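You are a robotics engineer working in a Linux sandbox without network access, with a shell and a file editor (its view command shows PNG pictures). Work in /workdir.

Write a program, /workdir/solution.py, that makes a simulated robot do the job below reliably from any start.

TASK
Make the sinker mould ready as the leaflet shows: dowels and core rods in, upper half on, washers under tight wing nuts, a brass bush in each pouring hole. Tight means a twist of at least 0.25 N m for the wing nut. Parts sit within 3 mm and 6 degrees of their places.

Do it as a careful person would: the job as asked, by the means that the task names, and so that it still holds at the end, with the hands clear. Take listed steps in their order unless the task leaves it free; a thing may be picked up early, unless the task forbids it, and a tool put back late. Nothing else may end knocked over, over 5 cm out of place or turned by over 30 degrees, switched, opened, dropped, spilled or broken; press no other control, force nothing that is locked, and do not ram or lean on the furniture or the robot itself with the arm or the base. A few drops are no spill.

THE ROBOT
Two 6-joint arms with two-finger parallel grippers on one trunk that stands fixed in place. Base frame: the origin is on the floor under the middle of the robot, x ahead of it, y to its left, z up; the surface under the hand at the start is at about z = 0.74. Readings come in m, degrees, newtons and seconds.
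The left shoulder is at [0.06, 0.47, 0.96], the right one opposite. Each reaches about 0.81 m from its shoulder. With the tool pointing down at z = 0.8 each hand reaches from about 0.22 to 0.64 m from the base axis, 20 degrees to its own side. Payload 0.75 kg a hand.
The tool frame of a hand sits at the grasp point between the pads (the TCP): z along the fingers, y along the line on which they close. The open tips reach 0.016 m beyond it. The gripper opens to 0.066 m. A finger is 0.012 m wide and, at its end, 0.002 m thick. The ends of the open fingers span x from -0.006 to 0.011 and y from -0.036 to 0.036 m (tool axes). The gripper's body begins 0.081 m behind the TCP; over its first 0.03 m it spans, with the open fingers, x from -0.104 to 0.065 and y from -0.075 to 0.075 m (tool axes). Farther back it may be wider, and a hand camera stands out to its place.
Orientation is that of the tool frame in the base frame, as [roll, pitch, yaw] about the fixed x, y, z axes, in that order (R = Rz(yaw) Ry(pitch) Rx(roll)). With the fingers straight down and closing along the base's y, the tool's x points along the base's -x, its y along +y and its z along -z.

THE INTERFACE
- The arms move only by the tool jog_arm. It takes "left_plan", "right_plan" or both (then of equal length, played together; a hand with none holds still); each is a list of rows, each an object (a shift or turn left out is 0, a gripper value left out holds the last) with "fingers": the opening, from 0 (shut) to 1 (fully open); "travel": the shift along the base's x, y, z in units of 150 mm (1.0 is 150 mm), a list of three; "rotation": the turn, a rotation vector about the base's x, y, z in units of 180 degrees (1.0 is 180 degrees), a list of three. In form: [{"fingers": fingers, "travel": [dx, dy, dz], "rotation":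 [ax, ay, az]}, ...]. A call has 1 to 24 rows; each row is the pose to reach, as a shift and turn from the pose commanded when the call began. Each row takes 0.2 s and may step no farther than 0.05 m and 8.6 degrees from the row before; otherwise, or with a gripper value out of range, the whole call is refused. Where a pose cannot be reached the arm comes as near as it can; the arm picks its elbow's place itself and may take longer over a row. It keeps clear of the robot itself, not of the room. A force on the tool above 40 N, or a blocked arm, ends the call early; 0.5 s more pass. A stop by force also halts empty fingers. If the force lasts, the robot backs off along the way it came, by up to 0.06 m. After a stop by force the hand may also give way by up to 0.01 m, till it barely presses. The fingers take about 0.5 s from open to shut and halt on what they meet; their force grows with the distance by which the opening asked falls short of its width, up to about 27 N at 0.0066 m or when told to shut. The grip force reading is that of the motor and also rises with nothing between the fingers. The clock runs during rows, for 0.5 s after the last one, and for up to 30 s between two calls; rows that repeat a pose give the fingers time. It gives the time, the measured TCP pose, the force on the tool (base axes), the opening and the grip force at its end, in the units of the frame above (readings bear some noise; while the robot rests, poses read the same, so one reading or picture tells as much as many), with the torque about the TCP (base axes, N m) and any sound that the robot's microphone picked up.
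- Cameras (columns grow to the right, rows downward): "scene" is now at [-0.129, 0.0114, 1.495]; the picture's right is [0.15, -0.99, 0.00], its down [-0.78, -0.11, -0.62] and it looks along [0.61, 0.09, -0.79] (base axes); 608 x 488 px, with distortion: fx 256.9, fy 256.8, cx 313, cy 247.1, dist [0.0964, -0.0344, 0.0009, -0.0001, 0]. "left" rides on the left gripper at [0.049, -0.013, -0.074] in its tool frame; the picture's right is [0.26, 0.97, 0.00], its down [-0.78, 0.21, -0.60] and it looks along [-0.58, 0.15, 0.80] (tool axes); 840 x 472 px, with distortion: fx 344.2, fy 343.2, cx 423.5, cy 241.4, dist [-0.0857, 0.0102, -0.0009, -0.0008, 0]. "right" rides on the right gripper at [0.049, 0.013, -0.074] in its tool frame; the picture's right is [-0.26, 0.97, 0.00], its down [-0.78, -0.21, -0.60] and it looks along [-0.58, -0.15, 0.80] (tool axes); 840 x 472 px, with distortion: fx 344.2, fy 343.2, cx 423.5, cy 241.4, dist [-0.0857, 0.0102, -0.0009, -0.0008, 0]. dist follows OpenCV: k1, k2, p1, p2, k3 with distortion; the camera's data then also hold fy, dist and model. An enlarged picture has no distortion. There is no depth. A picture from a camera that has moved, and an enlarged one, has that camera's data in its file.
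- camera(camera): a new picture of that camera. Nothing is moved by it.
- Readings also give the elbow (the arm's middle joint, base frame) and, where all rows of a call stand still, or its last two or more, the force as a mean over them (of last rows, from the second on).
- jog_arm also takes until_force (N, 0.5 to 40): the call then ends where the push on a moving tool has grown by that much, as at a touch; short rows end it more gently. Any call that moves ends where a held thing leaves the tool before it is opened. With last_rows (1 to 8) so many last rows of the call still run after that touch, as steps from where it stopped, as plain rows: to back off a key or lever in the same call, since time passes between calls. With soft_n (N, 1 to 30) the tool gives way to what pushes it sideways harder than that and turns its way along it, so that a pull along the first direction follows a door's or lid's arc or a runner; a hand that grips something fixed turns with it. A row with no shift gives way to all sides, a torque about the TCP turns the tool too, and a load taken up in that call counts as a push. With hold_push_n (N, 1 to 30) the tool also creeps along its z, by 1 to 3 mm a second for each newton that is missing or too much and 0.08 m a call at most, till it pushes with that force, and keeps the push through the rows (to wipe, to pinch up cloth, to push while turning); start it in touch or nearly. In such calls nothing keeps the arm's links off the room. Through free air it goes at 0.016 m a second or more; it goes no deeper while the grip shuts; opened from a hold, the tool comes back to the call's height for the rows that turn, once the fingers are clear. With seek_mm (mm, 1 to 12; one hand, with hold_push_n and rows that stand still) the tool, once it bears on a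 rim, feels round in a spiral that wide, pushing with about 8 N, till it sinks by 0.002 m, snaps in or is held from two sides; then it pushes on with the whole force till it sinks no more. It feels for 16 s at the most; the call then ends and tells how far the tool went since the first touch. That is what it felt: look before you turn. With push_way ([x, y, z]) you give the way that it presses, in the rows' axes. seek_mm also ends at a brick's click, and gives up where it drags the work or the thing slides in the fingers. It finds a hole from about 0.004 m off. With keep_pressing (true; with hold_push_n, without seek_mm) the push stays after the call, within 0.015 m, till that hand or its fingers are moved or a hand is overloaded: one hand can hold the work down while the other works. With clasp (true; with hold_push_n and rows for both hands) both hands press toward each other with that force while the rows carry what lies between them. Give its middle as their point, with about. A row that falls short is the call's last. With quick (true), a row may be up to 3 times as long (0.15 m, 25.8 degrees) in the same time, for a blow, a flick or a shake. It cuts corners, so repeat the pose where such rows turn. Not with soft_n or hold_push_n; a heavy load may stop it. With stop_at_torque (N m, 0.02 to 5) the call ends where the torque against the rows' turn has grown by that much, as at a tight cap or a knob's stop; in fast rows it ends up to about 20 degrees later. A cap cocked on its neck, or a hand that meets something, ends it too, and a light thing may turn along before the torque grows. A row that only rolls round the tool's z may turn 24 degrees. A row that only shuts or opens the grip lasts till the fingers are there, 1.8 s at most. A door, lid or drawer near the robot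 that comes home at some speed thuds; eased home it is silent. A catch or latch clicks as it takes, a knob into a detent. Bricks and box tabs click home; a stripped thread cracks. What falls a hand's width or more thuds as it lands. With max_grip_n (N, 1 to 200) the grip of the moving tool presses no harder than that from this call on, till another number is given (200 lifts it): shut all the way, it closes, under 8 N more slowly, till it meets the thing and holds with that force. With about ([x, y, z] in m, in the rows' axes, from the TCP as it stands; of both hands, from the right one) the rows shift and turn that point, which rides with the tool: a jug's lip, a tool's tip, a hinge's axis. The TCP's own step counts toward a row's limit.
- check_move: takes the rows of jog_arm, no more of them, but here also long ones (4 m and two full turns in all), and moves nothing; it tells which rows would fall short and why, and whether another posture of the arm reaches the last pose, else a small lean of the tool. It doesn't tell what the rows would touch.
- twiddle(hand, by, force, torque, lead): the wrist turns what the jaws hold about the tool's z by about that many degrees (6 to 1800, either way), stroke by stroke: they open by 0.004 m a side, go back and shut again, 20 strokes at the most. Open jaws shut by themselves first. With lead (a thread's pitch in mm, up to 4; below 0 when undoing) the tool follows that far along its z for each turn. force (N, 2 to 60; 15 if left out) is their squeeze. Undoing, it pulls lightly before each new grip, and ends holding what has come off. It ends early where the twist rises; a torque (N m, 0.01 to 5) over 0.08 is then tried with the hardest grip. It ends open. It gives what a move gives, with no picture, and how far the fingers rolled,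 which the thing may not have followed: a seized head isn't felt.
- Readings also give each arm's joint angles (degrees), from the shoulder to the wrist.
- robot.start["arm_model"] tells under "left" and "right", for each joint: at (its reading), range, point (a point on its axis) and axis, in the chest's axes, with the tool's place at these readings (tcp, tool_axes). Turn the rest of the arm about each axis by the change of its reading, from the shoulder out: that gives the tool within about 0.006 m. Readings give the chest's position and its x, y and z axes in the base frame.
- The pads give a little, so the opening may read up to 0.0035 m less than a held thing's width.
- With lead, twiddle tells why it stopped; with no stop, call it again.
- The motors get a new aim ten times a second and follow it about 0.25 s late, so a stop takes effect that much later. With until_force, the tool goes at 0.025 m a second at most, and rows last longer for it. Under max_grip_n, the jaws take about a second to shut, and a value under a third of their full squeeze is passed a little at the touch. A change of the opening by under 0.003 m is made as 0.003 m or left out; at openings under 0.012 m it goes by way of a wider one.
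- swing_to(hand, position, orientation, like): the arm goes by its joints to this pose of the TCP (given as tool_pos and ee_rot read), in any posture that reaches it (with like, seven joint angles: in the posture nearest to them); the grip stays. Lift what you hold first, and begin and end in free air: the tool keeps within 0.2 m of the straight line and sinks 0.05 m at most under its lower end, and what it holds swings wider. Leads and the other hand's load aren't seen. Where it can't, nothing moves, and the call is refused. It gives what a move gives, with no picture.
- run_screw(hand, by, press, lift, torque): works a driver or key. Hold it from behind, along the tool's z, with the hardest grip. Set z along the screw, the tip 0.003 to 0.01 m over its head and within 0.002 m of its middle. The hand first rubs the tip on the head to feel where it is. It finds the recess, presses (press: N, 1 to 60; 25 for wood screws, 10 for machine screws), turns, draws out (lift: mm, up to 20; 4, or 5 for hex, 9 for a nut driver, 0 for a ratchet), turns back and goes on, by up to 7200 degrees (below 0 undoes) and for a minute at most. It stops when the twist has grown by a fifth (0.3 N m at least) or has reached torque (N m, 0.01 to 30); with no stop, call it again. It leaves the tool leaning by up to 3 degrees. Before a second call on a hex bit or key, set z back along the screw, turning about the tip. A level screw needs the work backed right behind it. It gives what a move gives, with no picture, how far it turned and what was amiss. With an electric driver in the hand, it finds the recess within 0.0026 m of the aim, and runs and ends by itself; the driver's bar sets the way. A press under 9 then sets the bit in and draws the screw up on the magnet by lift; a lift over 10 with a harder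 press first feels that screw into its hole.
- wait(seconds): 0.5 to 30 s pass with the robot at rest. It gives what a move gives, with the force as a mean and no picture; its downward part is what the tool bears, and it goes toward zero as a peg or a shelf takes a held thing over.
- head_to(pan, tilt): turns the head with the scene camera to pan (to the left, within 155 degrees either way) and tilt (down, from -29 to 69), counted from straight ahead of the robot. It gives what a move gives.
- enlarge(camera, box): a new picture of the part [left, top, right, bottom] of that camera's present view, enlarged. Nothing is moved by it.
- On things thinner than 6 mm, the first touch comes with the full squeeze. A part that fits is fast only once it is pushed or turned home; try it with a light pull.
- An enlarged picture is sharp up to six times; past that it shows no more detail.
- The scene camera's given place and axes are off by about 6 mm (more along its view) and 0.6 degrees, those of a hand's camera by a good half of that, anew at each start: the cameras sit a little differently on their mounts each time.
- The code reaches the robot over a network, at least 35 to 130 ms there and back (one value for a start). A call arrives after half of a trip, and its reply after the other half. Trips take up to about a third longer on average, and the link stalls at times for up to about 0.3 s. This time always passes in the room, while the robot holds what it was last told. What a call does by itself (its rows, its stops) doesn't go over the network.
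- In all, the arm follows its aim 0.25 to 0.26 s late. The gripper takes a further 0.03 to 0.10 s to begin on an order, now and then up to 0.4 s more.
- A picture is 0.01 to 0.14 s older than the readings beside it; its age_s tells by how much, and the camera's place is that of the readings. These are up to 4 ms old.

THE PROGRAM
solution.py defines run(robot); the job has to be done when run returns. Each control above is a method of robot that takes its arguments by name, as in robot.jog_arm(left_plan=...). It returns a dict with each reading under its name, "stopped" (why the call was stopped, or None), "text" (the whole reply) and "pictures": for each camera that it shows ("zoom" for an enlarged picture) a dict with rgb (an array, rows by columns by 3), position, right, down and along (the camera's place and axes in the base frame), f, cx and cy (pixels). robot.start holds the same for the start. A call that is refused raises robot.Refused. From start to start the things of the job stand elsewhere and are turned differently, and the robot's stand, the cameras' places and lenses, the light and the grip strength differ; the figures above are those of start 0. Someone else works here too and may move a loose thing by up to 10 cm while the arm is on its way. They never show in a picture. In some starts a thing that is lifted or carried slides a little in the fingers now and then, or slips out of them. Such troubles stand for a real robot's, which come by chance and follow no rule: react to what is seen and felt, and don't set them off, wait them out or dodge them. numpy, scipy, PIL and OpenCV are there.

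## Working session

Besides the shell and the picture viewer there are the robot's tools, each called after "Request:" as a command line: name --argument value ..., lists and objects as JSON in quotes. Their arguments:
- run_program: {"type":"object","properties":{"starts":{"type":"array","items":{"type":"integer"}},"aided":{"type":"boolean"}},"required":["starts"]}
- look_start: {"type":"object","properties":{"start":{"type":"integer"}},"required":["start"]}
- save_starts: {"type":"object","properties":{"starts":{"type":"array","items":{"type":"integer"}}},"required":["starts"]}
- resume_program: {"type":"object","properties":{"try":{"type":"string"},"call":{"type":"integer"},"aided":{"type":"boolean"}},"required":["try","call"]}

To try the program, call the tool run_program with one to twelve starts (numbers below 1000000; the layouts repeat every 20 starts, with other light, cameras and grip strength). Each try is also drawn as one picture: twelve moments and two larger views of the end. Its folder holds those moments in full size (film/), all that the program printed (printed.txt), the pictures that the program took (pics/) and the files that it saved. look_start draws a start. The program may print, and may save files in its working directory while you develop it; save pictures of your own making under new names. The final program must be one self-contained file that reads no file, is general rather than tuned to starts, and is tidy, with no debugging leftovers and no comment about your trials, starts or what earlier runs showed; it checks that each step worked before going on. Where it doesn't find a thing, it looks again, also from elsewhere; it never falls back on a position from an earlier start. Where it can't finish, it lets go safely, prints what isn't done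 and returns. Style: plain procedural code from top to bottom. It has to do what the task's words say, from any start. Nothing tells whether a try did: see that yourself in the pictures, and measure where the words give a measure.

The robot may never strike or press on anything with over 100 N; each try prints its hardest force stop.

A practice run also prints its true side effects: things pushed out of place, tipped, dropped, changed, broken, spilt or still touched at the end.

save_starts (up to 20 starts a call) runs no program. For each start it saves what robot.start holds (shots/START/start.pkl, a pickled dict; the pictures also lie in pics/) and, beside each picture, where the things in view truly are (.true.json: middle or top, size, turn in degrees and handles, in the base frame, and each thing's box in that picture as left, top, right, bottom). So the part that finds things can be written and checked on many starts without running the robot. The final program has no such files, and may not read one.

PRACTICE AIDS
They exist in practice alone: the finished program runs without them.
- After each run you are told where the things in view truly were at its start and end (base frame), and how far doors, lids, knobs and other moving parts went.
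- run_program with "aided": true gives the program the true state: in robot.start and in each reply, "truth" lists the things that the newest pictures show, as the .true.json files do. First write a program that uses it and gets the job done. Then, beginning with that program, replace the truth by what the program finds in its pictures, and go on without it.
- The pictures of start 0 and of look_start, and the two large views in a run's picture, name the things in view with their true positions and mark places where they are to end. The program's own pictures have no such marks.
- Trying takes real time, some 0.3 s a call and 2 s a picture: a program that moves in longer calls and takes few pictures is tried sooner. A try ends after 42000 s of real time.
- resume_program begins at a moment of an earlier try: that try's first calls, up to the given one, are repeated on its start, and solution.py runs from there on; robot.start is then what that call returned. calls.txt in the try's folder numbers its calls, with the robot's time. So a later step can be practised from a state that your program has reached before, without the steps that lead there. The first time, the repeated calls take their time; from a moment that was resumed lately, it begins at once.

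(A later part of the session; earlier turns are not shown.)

```bash
cd /workdir; ls; wc -l src/*.py dev/*.py; ls runs | tail -5
```

```text
data
dev
m.png
pics
runs
shots
show_true.py
solution.py
src
src_bak18
start0
   167 src/p1_geom.py
    98 src/p2_forms.py
   119 src/p3_arm.py
   311 src/p4_see.py
   312 src/p5_find.py
   340 src/p6_plan.py
   162 src/p7_move.py
   310 src/p8_handle.py
   102 src/p9_job.py
    30 dev/aid.py
    12 dev/an1.py
    11 dev/an2.py
    18 dev/an3.py
    17 dev/an4.py
    14 dev/an5.py
    85 dev/ba.py
    46 dev/ba2.py
    16 dev/col.py
    47 dev/col2.py
    30 dev/crops.py
    41 dev/dims.py
     9 dev/dr.py
     1 dev/e0.py
    17 dev/e1.py
    38 dev/e10.py
    42 dev/e2.py
    28 dev/e3.py
    15 dev/e4.py
    13 dev/e5.py
    12 dev/e6.py
    16 dev/e7.py
    26 dev/e8.py
    14 dev/e9.py
     4 dev/ed.py
    39 dev/exp1.py
    34 dev/exp2.py
    25 dev/exp3.py
    66 dev/exp4.py
    27 dev/exp5.py
    60 dev/fing.py
    10 dev/grip.py
    16 dev/jl.py
    19 dev/kerr.py
    32 dev/kfit.py
    26 dev/kin.py
    22 dev/logwrap.py
    50 dev/mock.py
    44 dev/nutfit.py
    56 dev/nutfit2.py
    28 dev/nuts.py
   239 dev/p_geom.py
    25 dev/replay.py
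    24 dev/sag.py
    20 dev/sl.py
     6 dev/t1.py
     8 dev/t2.py
     6 dev/t3.py
     8 dev/t4.py
    15 dev/t5.py
    17 dev/t6.py
    57 dev/trace.py
    35 dev/tri.py
     8 dev/undef.py
    54 dev/util.py
  3599 total
026_start55
027_start55
028_start0
029_start55
030_start55
```

```bash
cd /workdir; cat src/p1_geom.py src/p2_forms.py src/p3_arm.py
```

```text
"""Makes the sinker mould ready.

Everything on the bench is a wire model that is laid on the edges in the pictures. One Kalman filter holds
the places of the things together with the errors of the cameras and of the arms' readings. Each part is
taken to its seat by the cheapest chain of grips, and is set down on the way where it has to be turned up
or passed to the other hand.
"""
from itertools import product

import cv2
import numpy as np
from scipy.spatial.transform import Rotation

MM = 0.001
DEG = np.pi / 180
TABLE = 0.74
EX, EY, EZ = np.eye(3)
HANDS = ("left", "right")


class Record:
    """Named values."""

    def __init__(self, **values):
        vars(self).update(values)


class Trouble(Exception):
    """A step did not go as it should."""


# ---------------------------------------------------------------- poses

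def unit(v):
    return v / np.maximum(np.linalg.norm(v, axis=-1, keepdims=True), 1e-12)


def turn(vector):
    return cv2.Rodrigues(np.asarray(vector, float))[0]


def turn_of(R):
    return Rotation.from_matrix(R).as_rotvec()


def pose(p=(0, 0, 0), R=np.eye(3)):
    T = np.eye(4)
    T[:3, :3], T[:3, 3] = R, p
    return T


def spin(axis, angle):
    """Poses turned by one angle or many about the x (0), y (1) or z (2) axis."""
    T = np.zeros(np.shape(angle) + (4, 4))
    i, j = (axis + 1) % 3, (axis + 2) % 3
    T[..., i, i] = T[..., j, j] = np.cos(angle)
    T[..., j, i], T[..., i, j] = np.sin(angle), -np.sin(angle)
    T[..., axis, axis] = T[..., 3, 3] = 1
    return T


def inverse(T):
    return pose(-T[:3, :3].T @ T[:3, 3], T[:3, :3].T)


def apply(T, points):
    return np.asarray(points) @ T[:3, :3].T + T[:3, 3]


def nudge(T, d):
    """T shifted by d[:3] and turned about its own origin by d[3:], both in the outer axes."""
    return pose(T[:3, 3] + d[:3], turn(d[3:]) @ T[:3, :3])


def gap(A, B):
    """The nudge that takes B to A."""
    return np.r_[A[:3, 3] - B[:3, 3], turn_of(A[:3, :3] @ B[:3, :3].T)]


def lever(start, end):
    """Restates a nudge about the point start as one about the point end."""
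    M = np.eye(6)
    M[:3, 3:] = np.cross(np.eye(3), end - start).T
    return M


def both(R):
    """Restates a nudge given in the axes R in the outer axes."""
    return np.kron(np.eye(2), R)


def raised(T, height):
    return pose(EZ * height) @ T


def yaw_of(T):
    return np.arctan2(T[1, 0], T[0, 0])


def angle_between(a, b):
    return np.arccos(np.clip(a @ b, -1, 1))


def doubt(shift, angle):
    """The covariance of a nudge from its deviations in millimetres and degrees, one for all axes or one each."""
    return np.diag(np.r_[np.ones(3) * shift * MM, np.ones(3) * angle * DEG] ** 2)


# ---------------------------------------------------------------- wire models (millimetres)

def loft(lo, hi, smooth=False, trust=(1, 1, 1), colour=None):
    """A convex solid between two polygons; trust weighs its lower, side and upper edges."""
    lo, hi = np.array(lo, float) * MM, np.array(hi, float) * MM
    middle = (lo + hi).mean(0) / 2
    lo2, hi2 = np.roll(lo, -1, 0), np.roll(hi, -1, 0)
    normals = np.vstack([np.cross(hi2 - lo, hi - lo2), np.cross(lo, lo2).sum(0), np.cross(hi, hi2).sum(0)])
    anchors = np.vstack([(lo + lo2 + hi + hi2) / 4, lo.mean(0), hi.mean(0)])
    normals = unit(normals) * np.sign((normals * (anchors - middle)).sum(1, keepdims=True))
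    edges = []
    for i in range(len(lo)):
        edges += [(lo[i], lo2[i], normals[i], normals[-2], True, trust[0]),
                  (lo[i], hi[i], normals[i], normals[(i - 1) % len(lo)], not smooth, trust[1]),
                  (hi[i], hi2[i], normals[i], normals[-1], True, trust[2])]
    corners = np.vstack([lo, hi])
    return dict(edges=edges, corners=corners, normals=normals, offsets=(normals * anchors).sum(1), colour=colour,
                middle=middle, radius=np.linalg.norm(corners - middle, axis=1).max())


def box(x0, x1, y0, y1, z0, z1, trust=(1, 1, 1), colour=None):
    plan = [(x0, y0), (x1, y0), (x1, y1), (x0, y1)]
    return loft([(x, y, z0) for x, y in plan], [(x, y, z1) for x, y in plan], False, trust, colour)


def oval(x, y, z, rx, ry=None, count=24):
    a = np.arange(count) * 2 * np.pi / count
    grow = 2 / (1 + np.cos(np.pi / count))
    return np.c_[x + grow * rx * np.cos(a), y + grow * (ry or rx) * np.sin(a), np.full(count, z)]


def round_bar(x, y, z0, z1, r0, r1=None, trust=(1, 1, 1), colour=None):
    return loft(oval(x, y, z0, r0), oval(x, y, z1, r1 or r0), True, trust, colour)


def mark(points, normal=EZ, trust=1, closed=True):
    """A line drawn on a face, such as the rim of a hole."""
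    points = np.array(points, float) * MM
    ends = zip(points, np.roll(points, -1, 0) if closed else points[1:])
    return dict(edges=[(a, b, normal, normal, True, trust) for a, b in ends])


def shape(step, *pieces):
    """The pieces' solids, and their edges as points about step millimetres apart."""
    rows = []
    for piece in pieces:
        for a, b, n1, n2, sharp, trust in piece["edges"]:
            length = np.linalg.norm(b - a)
            count = int(length / (step * MM) + 0.63) or 1
            rows += [(a + (b - a) * (i + 0.5) / count, (b - a) / length, n1, n2, sharp,
                      trust * min(1, length / count / (step * MM)) ** 0.5) for i in range(count) if trust]
    names = ("point", "tangent", "n1", "n2", "sharp", "trust")
    form = Record(**{name: np.array(column) for name, column in zip(names, zip(*rows))})
    form.solids = [piece for piece in pieces if "corners" in piece]
    form.corners = np.vstack([solid["corners"] for solid in form.solids])
    form.middle = (form.corners.min(0) + form.corners.max(0)) / 2
    form.radius = np.linalg.norm(form.corners - form.middle, axis=1).max()
    return form


# The mould base has its origin under the middle of its plate, x along the row of cavities and the ledge at -y.
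BLOCK_Y, BLOCK_TOP, UPPER_TOP, STUD_TOP = 18, 32, 48, 60
STUD_X, DOWEL_X, DOWEL_Y = (-106, 106), (-89, 89), 15
CAVITY_X = (-68, -34, 0, 34, 68)
BOARD_TOP = 12


def base_pieces():
    y, z = BLOCK_Y, BLOCK_TOP
    pieces = [box(-130, 130, -55, 55, 0, 9.7, (0.05, 0.3, 0.5), "dark"),
              box(-84, 84, -45, y - 26, 9.7, 25, (0.1, 0.3, 0.3), "dark"),
              box(-120, 120, y - 26, y + 26, 9.7, z, (0.3, 1, 1), "grey"),
              box(-84, 84, -45, -41.5, 25, 28, (0, 0.3, 0.3))]
    for i, x in enumerate(CAVITY_X):
        pieces.append(mark(oval(x, y, z, 6.5 + 0.74 * i, 9.7 + 1.1 * i), trust=0.7))
        pieces += [mark([(x + s, y + t * 16, z), (x + s, y + t * 25, z)], trust=0.5, closed=False)
                   for s in (-2.15, 2.15) for t in (-1, 1)]
    pieces += [round_bar(x, y, z, STUD_TOP - 0.5, 3.9, trust=(0.3, 0.7, 0.3)) for x in STUD_X]
    pieces += [mark(oval(x, y + DOWEL_Y, z, 5.1)) for x in DOWEL_X]
    pieces += [mark([(x, y - 26, 11), (x, y - 26, z - 1)], -EY, closed=False) for x in (-112, -100)]
    return pieces


def upper_pieces(y, z):
    """The upper half with its middle at y and z."""
    holes = [(x, y, 5.2) for x in CAVITY_X] + [(x, y, 4.7) for x in STUD_X] + [(x, y + DOWEL_Y, 5.3) for x in DOWEL_X]
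    return [box(-120, 120, y - 26, y + 26, z - 8, z + 8, (0.3, 1, 1)),
            box(-120, 120, y - 26, y + 26, z + 7, z + 8, (0, 0, 0), "grey"),
            box(-112, -100, y - 25.9, y - 17, z + 7, z + 8.05, (0, 0, 1), "red"),
            *[mark(oval(*middle, z + 8, r)) for *middle, r in holes]]


def nut_board_form():
    return shape(6, box(-130, 130, -110, 110, 0, BOARD_TOP, (0, 0.3, 1), "wood"),
                 box(-45, 45, -25, 1, BOARD_TOP, 22, (0.2, 0.5, 0.7)),
                 *[mark(oval(x, -12, 22, 5.6), trust=1.5) for x in (-25, 25)],
                 *[round_bar(x, -65, BOARD_TOP, 16.6, 2.6, trust=(0, 0.3, 0.3)) for x in (30, 90)],
                 *[round_bar(x, -65, BOARD_TOP, top, r, trust=(0, 0, 0)) for x in (-30, -90) for top, r in ((19, 7), (23, 2.6))])


def rod_board_form():
    return shape(6, box(-130, 130, -110, 110, 0, BOARD_TOP, (0, 0.3, 1), "wood"),
                 box(-115, 115, 52, 78, BOARD_TOP, 22, (0.2, 0.5, 0.7)),
                 box(-115, 115, -15, -9, BOARD_TOP, 16.5, (0.1, 0.3, 0.3)),
                 *[mark(oval(46 * i, 65, 22, 5.6), trust=1.5) for i in range(-2, 3)])


def nut_form():
    wing = np.array([(7.5, 0, -8.5), (18.2, 0, -0.4), (19.1, 0, 5.3), (17.3, 0, 9.2), (11.7, 0, 9.5), (6.7, 0, 0.6)])
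    return shape(1.3, round_bar(0, 0, -10, -0.6, 7.8, colour="grey"),
                 *[loft(wing * [s, 1, 1] - 1.8 * EY, wing * [s, 1, 1] + 1.8 * EY, colour="grey") for s in (-1, 1)],
                 mark(oval(0, 0, -10, 4.55), -EZ, 0.7), mark(oval(0, 0, -0.6, 4.55), EZ, 0.7))


def finger_form(side):
    """One finger in the tool's axes with the jaws shut; only its tip is true enough to be fitted."""
    mirror = np.array([1, side, 1])
    tip = np.array([(-1.75, 0, 16.7), (8.1, 0, 16.7), (8.1, 1.7, 16.7), (-1.75, 1.7, 16.7)]) * mirror
    waist = np.array([(-9.75, 2.2, -6.3), (12.85, 2.4, -6.3), (12.7, 11.7, -6.3), (-9.75, 11.7, -6.3)]) * mirror
    root = 2 * waist - tip
    heel = np.array([(-27, 7, -60), (21, 7, -60), (21, 38, -60), (-27, 38, -60)]) * mirror
    knuckle = [oval(8, -48, y, 18, count=12)[:, [0, 2, 1]] * mirror for y in (6, 28)]
    return shape(0.9, loft(waist, tip, True, (0, 1, 1)),
                 *[loft(*ends, trust=(0, 0, 0)) for ends in ((root, waist), (heel, root), knuckle)])


# A small part has its origin in its middle and z along its axis: up when it is seated, for a rod toward its tip.
FORMS = {
    "base": shape(4, *base_pieces()), "upper": shape(4, *upper_pieces(0, 0)),
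    "mould": shape(4, *base_pieces(), *upper_pieces(BLOCK_Y, UPPER_TOP - 8)),
    "nut board": nut_board_form(), "rod board": rod_board_form(), "nut": nut_form(),
    "dowel": shape(1.5, round_bar(0, 0, -13.7, 12.5, 4.85, trust=(0.3, 1, 0.3), colour="dark"),
                   round_bar(0, 0, -15, -13.7, 3.6, 4.85, (0.3, 0.7, 0), "dark"),
                   round_bar(0, 0, 12.5, 15, 4.85, 3.7, (0, 1, 1), "dark")),
    "washer": shape(1.5, round_bar(0, 0, -2, 2, 10.9, colour="dark"),
                    mark(oval(0, 0, 2, 4.5), EZ, 0.5), mark(oval(0, 0, -2, 4.5), -EZ, 0.5)),
    "rod": shape(2.5, box(-6.1, 6.1, -6.1, 6.1, -44, -14.5, colour="orange"),
                 round_bar(0, 0, -14.5, 43.5, 1.8, trust=(0.3, 1, 0.7), colour="dark")),
    "bush": shape(2, round_bar(0, 0, -3.4, 11.2, 10.8, colour="brass"),
                  round_bar(0, 0, -11, -3.4, 4.5, trust=(1, 1, 0.3), colour="brass")),
    "finger -": finger_form(-1), "finger +": finger_form(1),
    "gripper": shape(50, box(-115, 66, -22, 22, -130, -72), box(-25, 30, -80, 80, -130, -70),
                     box(-45, 45, -45, 45, -260, -100)),
}
# The base is called the mould once the upper half is on it.
FITTINGS = ("base", "nut board", "rod board", "mould")
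LARGE = FITTINGS + ("upper",)
ROUND = ("bush", "dowel", "washer")
PARTS = dict(dowel=2, rod=5, upper=1, washer=2, nut=2, bush=5)

# Where the parts belong, in the axes of the base.
SEATS = {"dowel": [pose(MM * np.array([x, BLOCK_Y + DOWEL_Y, BLOCK_TOP])) for x in DOWEL_X],
         "rod": [pose(MM * np.array([x, 4.5, BLOCK_TOP])) @ spin(0, -np.pi / 2) for x in CAVITY_X],
         "upper": [pose(MM * np.array([0, BLOCK_Y, UPPER_TOP - 8]))],
         "washer": [pose(MM * np.array([x, BLOCK_Y, UPPER_TOP + 2])) for x in STUD_X],
         "nut": [pose(MM * np.array([x, BLOCK_Y, UPPER_TOP + 14])) for x in STUD_X],
         "bush": [pose(MM * np.array([x, BLOCK_Y, UPPER_TOP + 3.4])) for x in CAVITY_X]}

# ---------------------------------------------------------------- the arms

SHOULDER = {"left": np.array([0.06, 0.47, 0.96]), "right": np.array([0.06, -0.47, 0.96])}
UPPER_ARM, FOREARM, WRIST_TO_TCP = np.array([0.06, 0, 0.3]), 0.3, 0.2
JOINT_AXES = (2, 1, 1, 0, 1, 0)
JOINT_LOW, JOINT_HIGH = np.array([[-100, -70, 20, -130, 10, -174], [100, 70, 165, 130, 124, 174]]) * DEG
LONGEST_REACH = 0.599
STIFFNESS = np.array([43, 265, 227, 10, 37, 10.4])
FRICTION_LAG = np.array([0.11, 1.1, 0.45, 0.1, 0.25, 0.15]) * DEG
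DOWN = spin(1, np.pi)


def chain(hand, q):
    """The tool's pose, and a point on the axis and the axis of each joint, at the joint angles q."""
    links = (SHOULDER[hand], 0 * EX, UPPER_ARM, FOREARM * EX, 0 * EX, 0 * EX)
    T, points, axes = np.eye(4), [], []
    for link, axis, angle in zip(links, JOINT_AXES, q - [0, 0, np.pi / 2, 0, 0, 0]):
        T = T @ pose(link) @ spin(axis, angle)
        points.append(T[:3, 3])
        axes.append(T[:3, axis])
    return T @ pose(WRIST_TO_TCP * EX) @ spin(1, np.pi / 2), np.array(points), np.array(axes)


def joints_for(hand, T):
    """The joint angles for one tool pose or many, and how far the wrist then is from the shoulder."""
    wrist = T[..., :3, 3] - WRIST_TO_TCP * T[..., :3, 2] - SHOULDER[hand]
    reach = np.linalg.norm(wrist, axis=-1)
    upper, crook = np.linalg.norm(UPPER_ARM), np.arctan2(UPPER_ARM[0], UPPER_ARM[2])
    waist = np.arctan2(wrist[..., 1], wrist[..., 0])
    shoulder = (np.arctan2(np.hypot(wrist[..., 0], wrist[..., 1]), wrist[..., 2]) - crook
                - np.arccos(np.clip((upper ** 2 + reach ** 2 - FOREARM ** 2) / (2 * upper * reach), -1, 1)))
    elbow = np.pi + crook - np.arccos(np.clip((upper ** 2 + FOREARM ** 2 - reach ** 2) / (2 * upper * FOREARM), -1, 1))
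    M = spin(1, np.pi / 2 - shoulder - elbow) @ spin(2, -waist) @ T @ spin(1, -np.pi / 2)
    return np.stack([waist, shoulder, elbow, np.arctan2(M[..., 1, 0], -M[..., 2, 0]),
                     np.arccos(np.clip(M[..., 0, 0], -1, 1)), np.arctan2(M[..., 0, 1], M[..., 0, 2])], -1), reach


def yielding(hand, q, load, pull=(0, 0, 0)):
    """How far the joints give way under the arm's weight, a load (kg) and a pull (N) that the tool exerts."""
    T, points, axes = chain(hand, q)
    torque = np.zeros(6)
    for place, count, force in ((points[2], 2, 16.6 * EZ), (points[3], 3, 4.9 * EZ),
                                (T[:3, 3], 6, (0.7 + 9.8 * load) * EZ + pull)):
        torque[:count] += (axes[:count] * np.cross(place - points[:count], force)).sum(1)
    return torque / STIFFNESS


# The filter's state: the scene camera's error, then for each arm the errors of its joints' zeros, of its stand,
# what is left over near its present posture and the error of its camera's mount, then a nudge for each thing.
SCENE = slice(0, 6)
ZEROS, STAND, LOCAL, MOUNT = ({hand: slice(6 + 24 * i + 6 * k, 12 + 24 * i + 6 * k) for i, hand in enumerate(HANDS)}
                              for k in range(4))
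FIRST_THING = 54
LOCAL_DOUBT = doubt(0.45, 0.13)


def stand_of(job, hand):
    return nudge(pose(SHOULDER[hand]), job.error[STAND[hand]]) @ pose(-SHOULDER[hand])


def tool_of(job, hand, q=None):
    """Where the tool truly is when the joints read q, or now."""
    q = job.arms[hand].q if q is None else q
    return nudge(stand_of(job, hand) @ chain(hand, q + job.error[ZEROS[hand]])[0], job.error[LOCAL[hand]])


def readings_for(job, hand, T):
    """What the joints read with the tool truly at one pose or many, and the wrist's reach."""
    local = job.error[LOCAL[hand]]
    T = np.array(T)
    T[..., :3, :3] = turn(-local[3:]) @ T[..., :3, :3]
    T[..., :3, 3] -= local[:3]
    q, reach = joints_for(hand, inverse(stand_of(job, hand)) @ T)
    return q - job.error[ZEROS[hand]], reach


def solve(job, hand, T):
    q, reach = readings_for(job, hand, T)
    if np.any(reach > LONGEST_REACH) or np.any(q < JOINT_LOW) or np.any(q > JOINT_HIGH):
        raise Trouble(f"out of the {hand} hand's reach")
    return q


def tool_sway(job, hand, point):
    """How errors of the state nudge the tool, about point."""
    T, points, axes = chain(hand, job.arms[hand].q + job.error[ZEROS[hand]])
    M = np.zeros((6, len(job.P)))
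    M[:, ZEROS[hand]] = np.vstack([np.cross(axes, point - points).T, axes.T])
    M[:, STAND[hand]] = lever(SHOULDER[hand], point)
    M[:, LOCAL[hand]] = lever(T[:3, 3], point)
    return M


def loosen(job, hand, keep):
    """Forgets all but the share keep of what is known about the arm's error near its last posture."""
    part = LOCAL[hand]
    job.error[part] *= keep
    job.P[part] *= keep
    job.P[:, part] *= keep
    job.P[part, part] += (1 - keep ** 2) * LOCAL_DOUBT


def note_posture(job, hand, T):
    arm = job.arms[hand]
    moved = gap(T, arm.read)
    loosen(job, hand, np.exp(-np.linalg.norm(moved[:3]) / 0.25 - np.linalg.norm(moved[3:]) / 1.5))
    arm.read, arm.q = T, joints_for(hand, T)[0]


def read_pose(reply, hand):
    return pose(reply[hand + "_tool_pos"], Rotation.from_euler("xyz", reply[hand + "_ee_rot"], degrees=True).as_matrix())


def note_readings(job, reply):
    for hand, arm in job.arms.items():
        note_posture(job, hand, read_pose(reply, hand))
        arm.opening, arm.force = reply[hand + "_opening"], np.array(reply[hand + "_wrist_force"])
```

```bash
cd /workdir; cat src/p4_see.py
```

```text
# ---------------------------------------------------------------- edges in pictures

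def camera_pose(picture):
    axes = Rotation.from_matrix(np.c_[picture["right"], picture["down"], picture["along"]]).as_matrix()
    return pose(picture["position"], axes)


def contrast(slope, level):
    """How strong a change of colour is; a change of brightness alone, as at a shadow, counts less."""
    change = slope / (level + 20)
    bright = change.mean(-1, keepdims=True)
    return np.sqrt(bright[..., 0] ** 2 + 4 * ((change - bright) ** 2).sum(-1))


def make_view(picture, camera):
    """An enlarged picture, which has no distortion, made ready for fitting."""
    image = picture["rgb"].astype(np.float32)
    view = Record(camera=camera, read=camera_pose(picture), f=picture["f"], edges=None, colours=None, screens=[],
                  centre=np.array([picture["cx"], picture["cy"]]), size=np.array(image.shape[1::-1]),
                  smooth=cv2.GaussianBlur(image, (0, 0), 0.9), level=cv2.GaussianBlur(image, (0, 0), 5))
    few = view.smooth[::4]
    view.grain = 2 * np.median(contrast((few[:, 2:] - few[:, :-2]) / 2, view.level[::4, 1:-1]))
    return view


def project(view, points):
    """The pixels and depths of points."""
    local = apply(inverse(view.T), points)
    depth = local[..., 2:]
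    return local[..., :2] / np.maximum(depth, 0.005) * view.f + view.centre, depth[..., 0]


def within(view, pixels, border):
    return (pixels > border).all(-1) & (pixels < view.size - 1 - border).all(-1)


def pixel_slopes(view, points, origin):
    """How the pixels of points change with a nudge of their body about origin."""
    x, y, z = apply(inverse(view.T), points).T
    shift = np.stack([np.c_[1 / z, 0 * z, -x / z ** 2], np.c_[0 * z, 1 / z, -y / z ** 2]], 1) * view.f @ view.T[:3, :3].T
    return np.concatenate([shift, np.cross((points - origin)[:, None], shift)], 2)


def hidden_by(form, T, points, eye, margin):
    """Which points a form at T, grown by margin, hides from the eye."""
    back = inverse(T)
    points, eye = apply(back, points), apply(back, eye)
    rays = eye - points
    ways = unit(rays)

    def passing(middle, radius):
        to = middle - eye
        return np.flatnonzero(to @ to - (ways @ to) ** 2 < (radius + 2 * abs(margin)) ** 2)

    hidden = np.zeros(len(points), bool)
    for solid in form.solids if len(passing(form.middle, form.radius)) else ():
        near = passing(solid["middle"], solid["radius"])
        room = solid["offsets"] + margin - points[near] @ solid["normals"].T
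        speed = rays[near] @ solid["normals"].T
        t = room / np.where(np.abs(speed) < 1e-9, 1e-9, speed)
        hidden[near] |= np.where(speed <= -1e-9, t, 0).max(1, initial=0) < np.where(speed > -1e-9, t, 1).min(1, initial=1)
    return hidden


def in_sight(view, points, blockers):
    pixels, depth = project(view, points)
    keep = (depth > 0.015) & within(view, pixels, 4)
    for form, T, margin in blockers:
        if keep.any():
            keep[keep] = ~hidden_by(form, T, points[keep], view.T[:3, 3], margin)
    return keep


def outline(view, form, T, blockers):
    """The edge points of a form that a view shows: their trust, places, pixels and normals in the picture."""
    way = unit(apply(inverse(T), view.T[:3, 3]) - form.point)
    a, b = (form.n1 * way).sum(1), (form.n2 * way).sum(1)
    index = np.flatnonzero((a * b < 0) | (form.sharp & (np.maximum(a, b) > 0.12)))
    index = index[in_sight(view, apply(T, form.point[index]), [(form, T, -0.2 * MM)] + blockers)]
    points = apply(T, form.point[index])
    pixels = project(view, points)[0]
    along = project(view, points + 0.1 * MM * form.tangent[index] @ T[:3, :3].T)[0] - pixels
    return form.trust[index], points, pixels, unit(along[:, ::-1] * [1, -1])


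def sample(image, pixels):
    pixels = pixels.astype(np.float32)
    return cv2.remap(image, pixels[..., 0], pixels[..., 1], cv2.INTER_LINEAR, borderMode=cv2.BORDER_REPLICATE)


def nearest_edges(view, pixels, normals, blur):
    """For each pixel, how far along its normal the picture has an edge within about blur, and how surely (0 to 1)."""
    reach = int(3 * blur + 1)
    line = pixels[:, None] + np.arange(-reach - 2, reach + 3)[None, :, None] * normals[:, None]
    side = 1.5 * normals[:, None, ::-1] * [1, -1]
    colour = sum(sample(view.smooth, line + k * side) for k in (-1, 0, 1)) / 3
    strength = contrast((colour[:, 2:] - colour[:, :-2]) / 2, sample(view.level, pixels[:, None]))
    left, here, right = strength[:, :-2], strength[:, 1:-1], strength[:, 2:]
    peak = (here > left) & (here >= right)
    offset = np.arange(-reach, reach + 1) + 0.5 * (left - right) / np.minimum(left - 2 * here + right, -1e-9) * peak
    above = np.maximum(here - view.grain, 0)
    weight = peak * above / (above + 0.03) * np.exp(-offset ** 2 / (2 * blur ** 2))
    total = weight.sum(1)
    return (weight * offset).sum(1) / (total + 1e-9), total / (total + 0.15)


def edge_maps(view, blur):
    """For eight directions of the normal, how near each pixel of the halved picture is to such an edge."""
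    if view.edges is None:
        small, level = cv2.pyrDown(view.smooth), cv2.pyrDown(view.level)
        du, dv = cv2.Sobel(small, -1, 1, 0) / 8, cv2.Sobel(small, -1, 0, 1) / 8
        s = np.stack([contrast(np.cos(a) * du + np.sin(a) * dv, level) for a in np.arange(8) * np.pi / 8], -1)
        above = np.maximum(s - s.mean(-1, keepdims=True) - 0.5 * view.grain, 0)
        view.edges = {0: (above / (above + 0.015)).astype(np.float32)}
    level = max(1, int(round(2 * np.log2(blur))))
    if level not in view.edges:
        view.edges[level] = np.dstack([cv2.GaussianBlur(view.edges[0][..., k:k + 4], (0, 0), 2 ** (level / 2 - 1))
                                       for k in (0, 4)])
    return view.edges[level]


def edge_score(maps, pixels, normals, trust):
    way = np.round(np.arctan2(normals[..., 1], normals[..., 0]) / (np.pi / 8)).astype(int) % 8
    at = np.clip(np.round(pixels / 2).astype(int), 0, np.array(maps.shape[1::-1]) - 1)
    return maps[at[..., 1], at[..., 0], way] @ trust / trust.sum()


def search(view, trust, pixels, normals, slopes, spread):
    """The nudge, drawn from the covariance spread, that lays an outline best on the picture's edges."""
    dice = np.random.default_rng(0)
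    pick = dice.permutation(len(pixels))[:300]
    trust, pixels, normals = trust[pick], pixels[pick].astype(np.float32), normals[pick]
    root = np.linalg.cholesky(spread + 1e-14 * np.eye(6))
    moves = (slopes[pick] @ root).astype(np.float32)
    scale = np.sqrt((moves ** 2).sum((1, 2)).mean())
    count = int(np.clip(80 * scale, 500, 3000))
    tries, width = dice.normal(size=(count, 6)) * dice.uniform(0.2, 1.3, (count, 1)), 1.0
    while True:
        moved = pixels + np.tensordot(tries.astype(np.float32), moves, (1, 2))
        score = edge_score(edge_maps(view, max(1.5, 0.25 * width * scale)), moved, normals, trust)
        best = tries[np.argsort(-score * (1 - 0.004 * (tries ** 2).sum(1)))[:count // 100 + 10]]
        if width * scale < 2.5:
            return root @ best[0]
        width *= 0.6
        tries = np.vstack([best, np.repeat(best, 30, 0) + 0.5 * width * dice.normal(size=(30 * len(best), 6))])


def fit(view, form, T, spread, blockers, d=None):
    """Lays a form, believed at T with the covariance spread, on a view, beginning at the nudge d if one is given.

    Gives the nudge, what the edges tell of it as an information matrix and vector, the share of the outline
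    that lies on edges and the outline's weight; or None where too little of the form is in sight.
    """
    trust, points, pixels, normals = outline(view, form, T if d is None else nudge(T, d), blockers)
    if trust.sum() < 10:
        return None
    if d is None:
        slopes = pixel_slopes(view, points, T[:3, 3])
        across = np.einsum("ni,nij->nj", normals, slopes)
        vague = np.sqrt(((across @ spread) * across).sum(1).mean()) > 1.8
        d = search(view, trust, pixels, normals, slopes, spread) if vague else np.zeros(6)
    for blur in (2.6, 2, 1.5, 1.2, 1.2):
        placed = nudge(T, d)
        trust, points, pixels, normals = outline(view, form, placed, blockers)
        if trust.sum() < 8:
            return None
        offset, sure = nearest_edges(view, pixels, normals, blur)
        across = np.einsum("ni,nij->nj", normals, pixel_slopes(view, points, placed[:3, 3]))
        weighed = across.T * trust * sure / (2 * blur ** 2)
        H = weighed @ across
        g = weighed @ offset + H @ d
        d = spread @ np.linalg.solve(np.eye(6) + H @ spread, g)
    return Record(d=d, H=H, g=g, support=trust @ sure / trust.sum(), weight=trust.sum(), T=nudge(T, d))


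# ---------------------------------------------------------------- the filter

def place_of(job, thing):
    """A thing's pose on the bench; one that is held is kept in the axes of its tool."""
    return tool_of(job, thing.hand) @ thing.T if thing.hand else thing.T


def believe(job, thing, T, spread, hand=None):
    thing.T, thing.hand = T, hand
    job.P[thing.slot] = job.P[:, thing.slot] = 0
    job.P[thing.slot, thing.slot] = spread


def shake(job, thing, shift, angle):
    """Allows for a thing having moved by some millimetres and degrees; what is heavy stays flat on the bench."""
    flat = np.array([1, 1, 0, 0, 0, 1]) if thing.kind in FITTINGS else 1
    job.P[thing.slot, thing.slot] += doubt(shift, angle) * flat


def known(job, *kinds):
    return [thing for thing in job.things if thing.T is not None and (not kinds or thing.kind in kinds)]


def fingers_of(job, hand):
    half = job.arms[hand].opening / 2
    return [Record(kind=kind, T=pose(side * half * EY), hand=hand, slot=None)
            for kind, side in (("finger -", -1), ("finger +", 1))]


def aim_view(job, view):
    """Sets a view's pose to where its camera truly is."""
    if view.camera == "scene":
        view.T = nudge(view.read, job.error[SCENE])
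    else:
        view.T = tool_of(job, view.camera) @ nudge(job.arms[view.camera].mount, job.error[MOUNT[view.camera]])


def relative_sway(job, view, thing):
    """How errors of the state nudge a thing against the camera of a view."""
    point = place_of(job, thing)[:3, 3]
    M = tool_sway(job, thing.hand, point) if thing.hand else np.zeros((6, len(job.P)))
    if thing.slot:
        M[:, thing.slot] = both(tool_of(job, thing.hand)[:3, :3]) if thing.hand else np.eye(6)
    if view.camera == "scene":
        M[:, SCENE] = -lever(view.T[:3, 3], point)
    else:
        M -= tool_sway(job, view.camera, point)
        M[:, MOUNT[view.camera]] = -lever(view.T[:3, 3], point) @ both(tool_of(job, view.camera)[:3, :3])
    if thing.kind in ROUND:
        axis = place_of(job, thing)[:3, 2]
        M[3:] -= np.outer(axis, axis @ M[3:])
    return M


def learn(job, M, spread, H, g):
    """Takes in information (H, g) about the nudge M @ state, whose covariance before it was spread."""
    gain = job.P @ M.T @ np.linalg.inv(np.eye(6) + H @ spread)
    change = gain @ g
    job.P -= gain @ H @ M @ job.P
    job.P = (job.P + job.P.T) / 2
    job.error += change[:FIRST_THING]
    for thing in known(job):
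        thing.T = nudge(thing.T, change[thing.slot]) if thing.seat is None else job.base.T @ thing.seat


def blockers_for(job, view, thing):
    fingers = fingers_of(job, view.camera) if view.camera in HANDS else []
    others = [other for other in known(job) + fingers if other is not thing and (other.slot or other.kind != thing.kind)]
    return view.screens + [(FORMS[other.kind], place_of(job, other), (-0.2 if other.kind in LARGE else 0.7) * MM)
                           for other in others]


def model_doubt(view, thing, T):
    """What a wire model's own faults and a blurred outline leave open, however many edges agree."""
    radius = FORMS[thing.kind].radius
    ray = T[:3, 3] - view.T[:3, 3]
    spread = doubt(0.12, 0.15 / (radius / MM) / DEG)
    spread[:3, :3] += np.outer(ray, ray) * ((1.5 if thing.kind == "nut" else 0.22) * MM / radius) ** 2
    return spread


def sight(job, view, thing, d=None, least=0):
    """Fits a thing in a view, and learns from it if the picture bears the fit out."""
    aim_view(job, view)
    T, M = place_of(job, thing), relative_sway(job, view, thing)
    spread = M @ job.P @ M.T + model_doubt(view, thing, T)
    blockers = blockers_for(job, view, thing)
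    found = fit(view, FORMS[thing.kind], T, spread, blockers, d)
    if found:
        found.good = found.support > least and borne_out(job, view, thing.kind, found, blockers)
        if found.good:
            learn(job, M, spread, found.H, found.g)
    return found


def rough_shift(job, view, anchor):
    """The nudge of the anchor by which all that is well known falls on the edges of a badly aimed view."""
    aim_view(job, view)
    sure = [thing for thing in known(job) if not thing.hand]
    lines = [outline(view, FORMS[thing.kind], thing.T, blockers_for(job, view, thing)) for thing in sure]
    trust, points, pixels, normals = (np.concatenate(column) for column in zip(*lines))
    M = relative_sway(job, view, anchor)
    return search(view, trust, pixels, normals, pixel_slopes(view, points, anchor.T[:3, 3]), M @ job.P @ M.T)


def hand_view(job, hand):
    picture = job.robot.enlarge(camera=hand, box=[120, 0, 720, 337])["pictures"]["zoom"]
    view = make_view(picture, hand)
    note_posture(job, hand, view.read @ inverse(job.arms[hand].mount))
    return view


def look(job, hand, besides=None, rough=False):
    """Takes a picture with a hand's camera, learns from the large things in it and gives the view."""
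    view = hand_view(job, hand)
    if job.arms[hand].held is None:
        for finger in fingers_of(job, hand):
            sight(job, view, finger)
    aim_view(job, view)
    things = [thing for thing in known(job, *LARGE) if not thing.hand and thing is not besides]
    weights = [outline(view, FORMS[thing.kind], place_of(job, thing), [])[0].sum() for thing in things]
    for rank, i in enumerate(np.argsort(weights)[::-1]):
        if weights[i] > 30:
            sight(job, view, things[i], rough_shift(job, view, things[i]) if rough and not rank else None)
    return view


def follow_up(job, view, thing, slight, great):
    """Finds a thing again that may have moved slightly or, if that fits poorly, more (millimetres and degrees)."""
    for moved, least in ((slight, 0.7), (great, 0)):
        shake(job, thing, *moved)
        found = sight(job, view, thing, least=least)
        if found and found.good:
            return found
    return None
```

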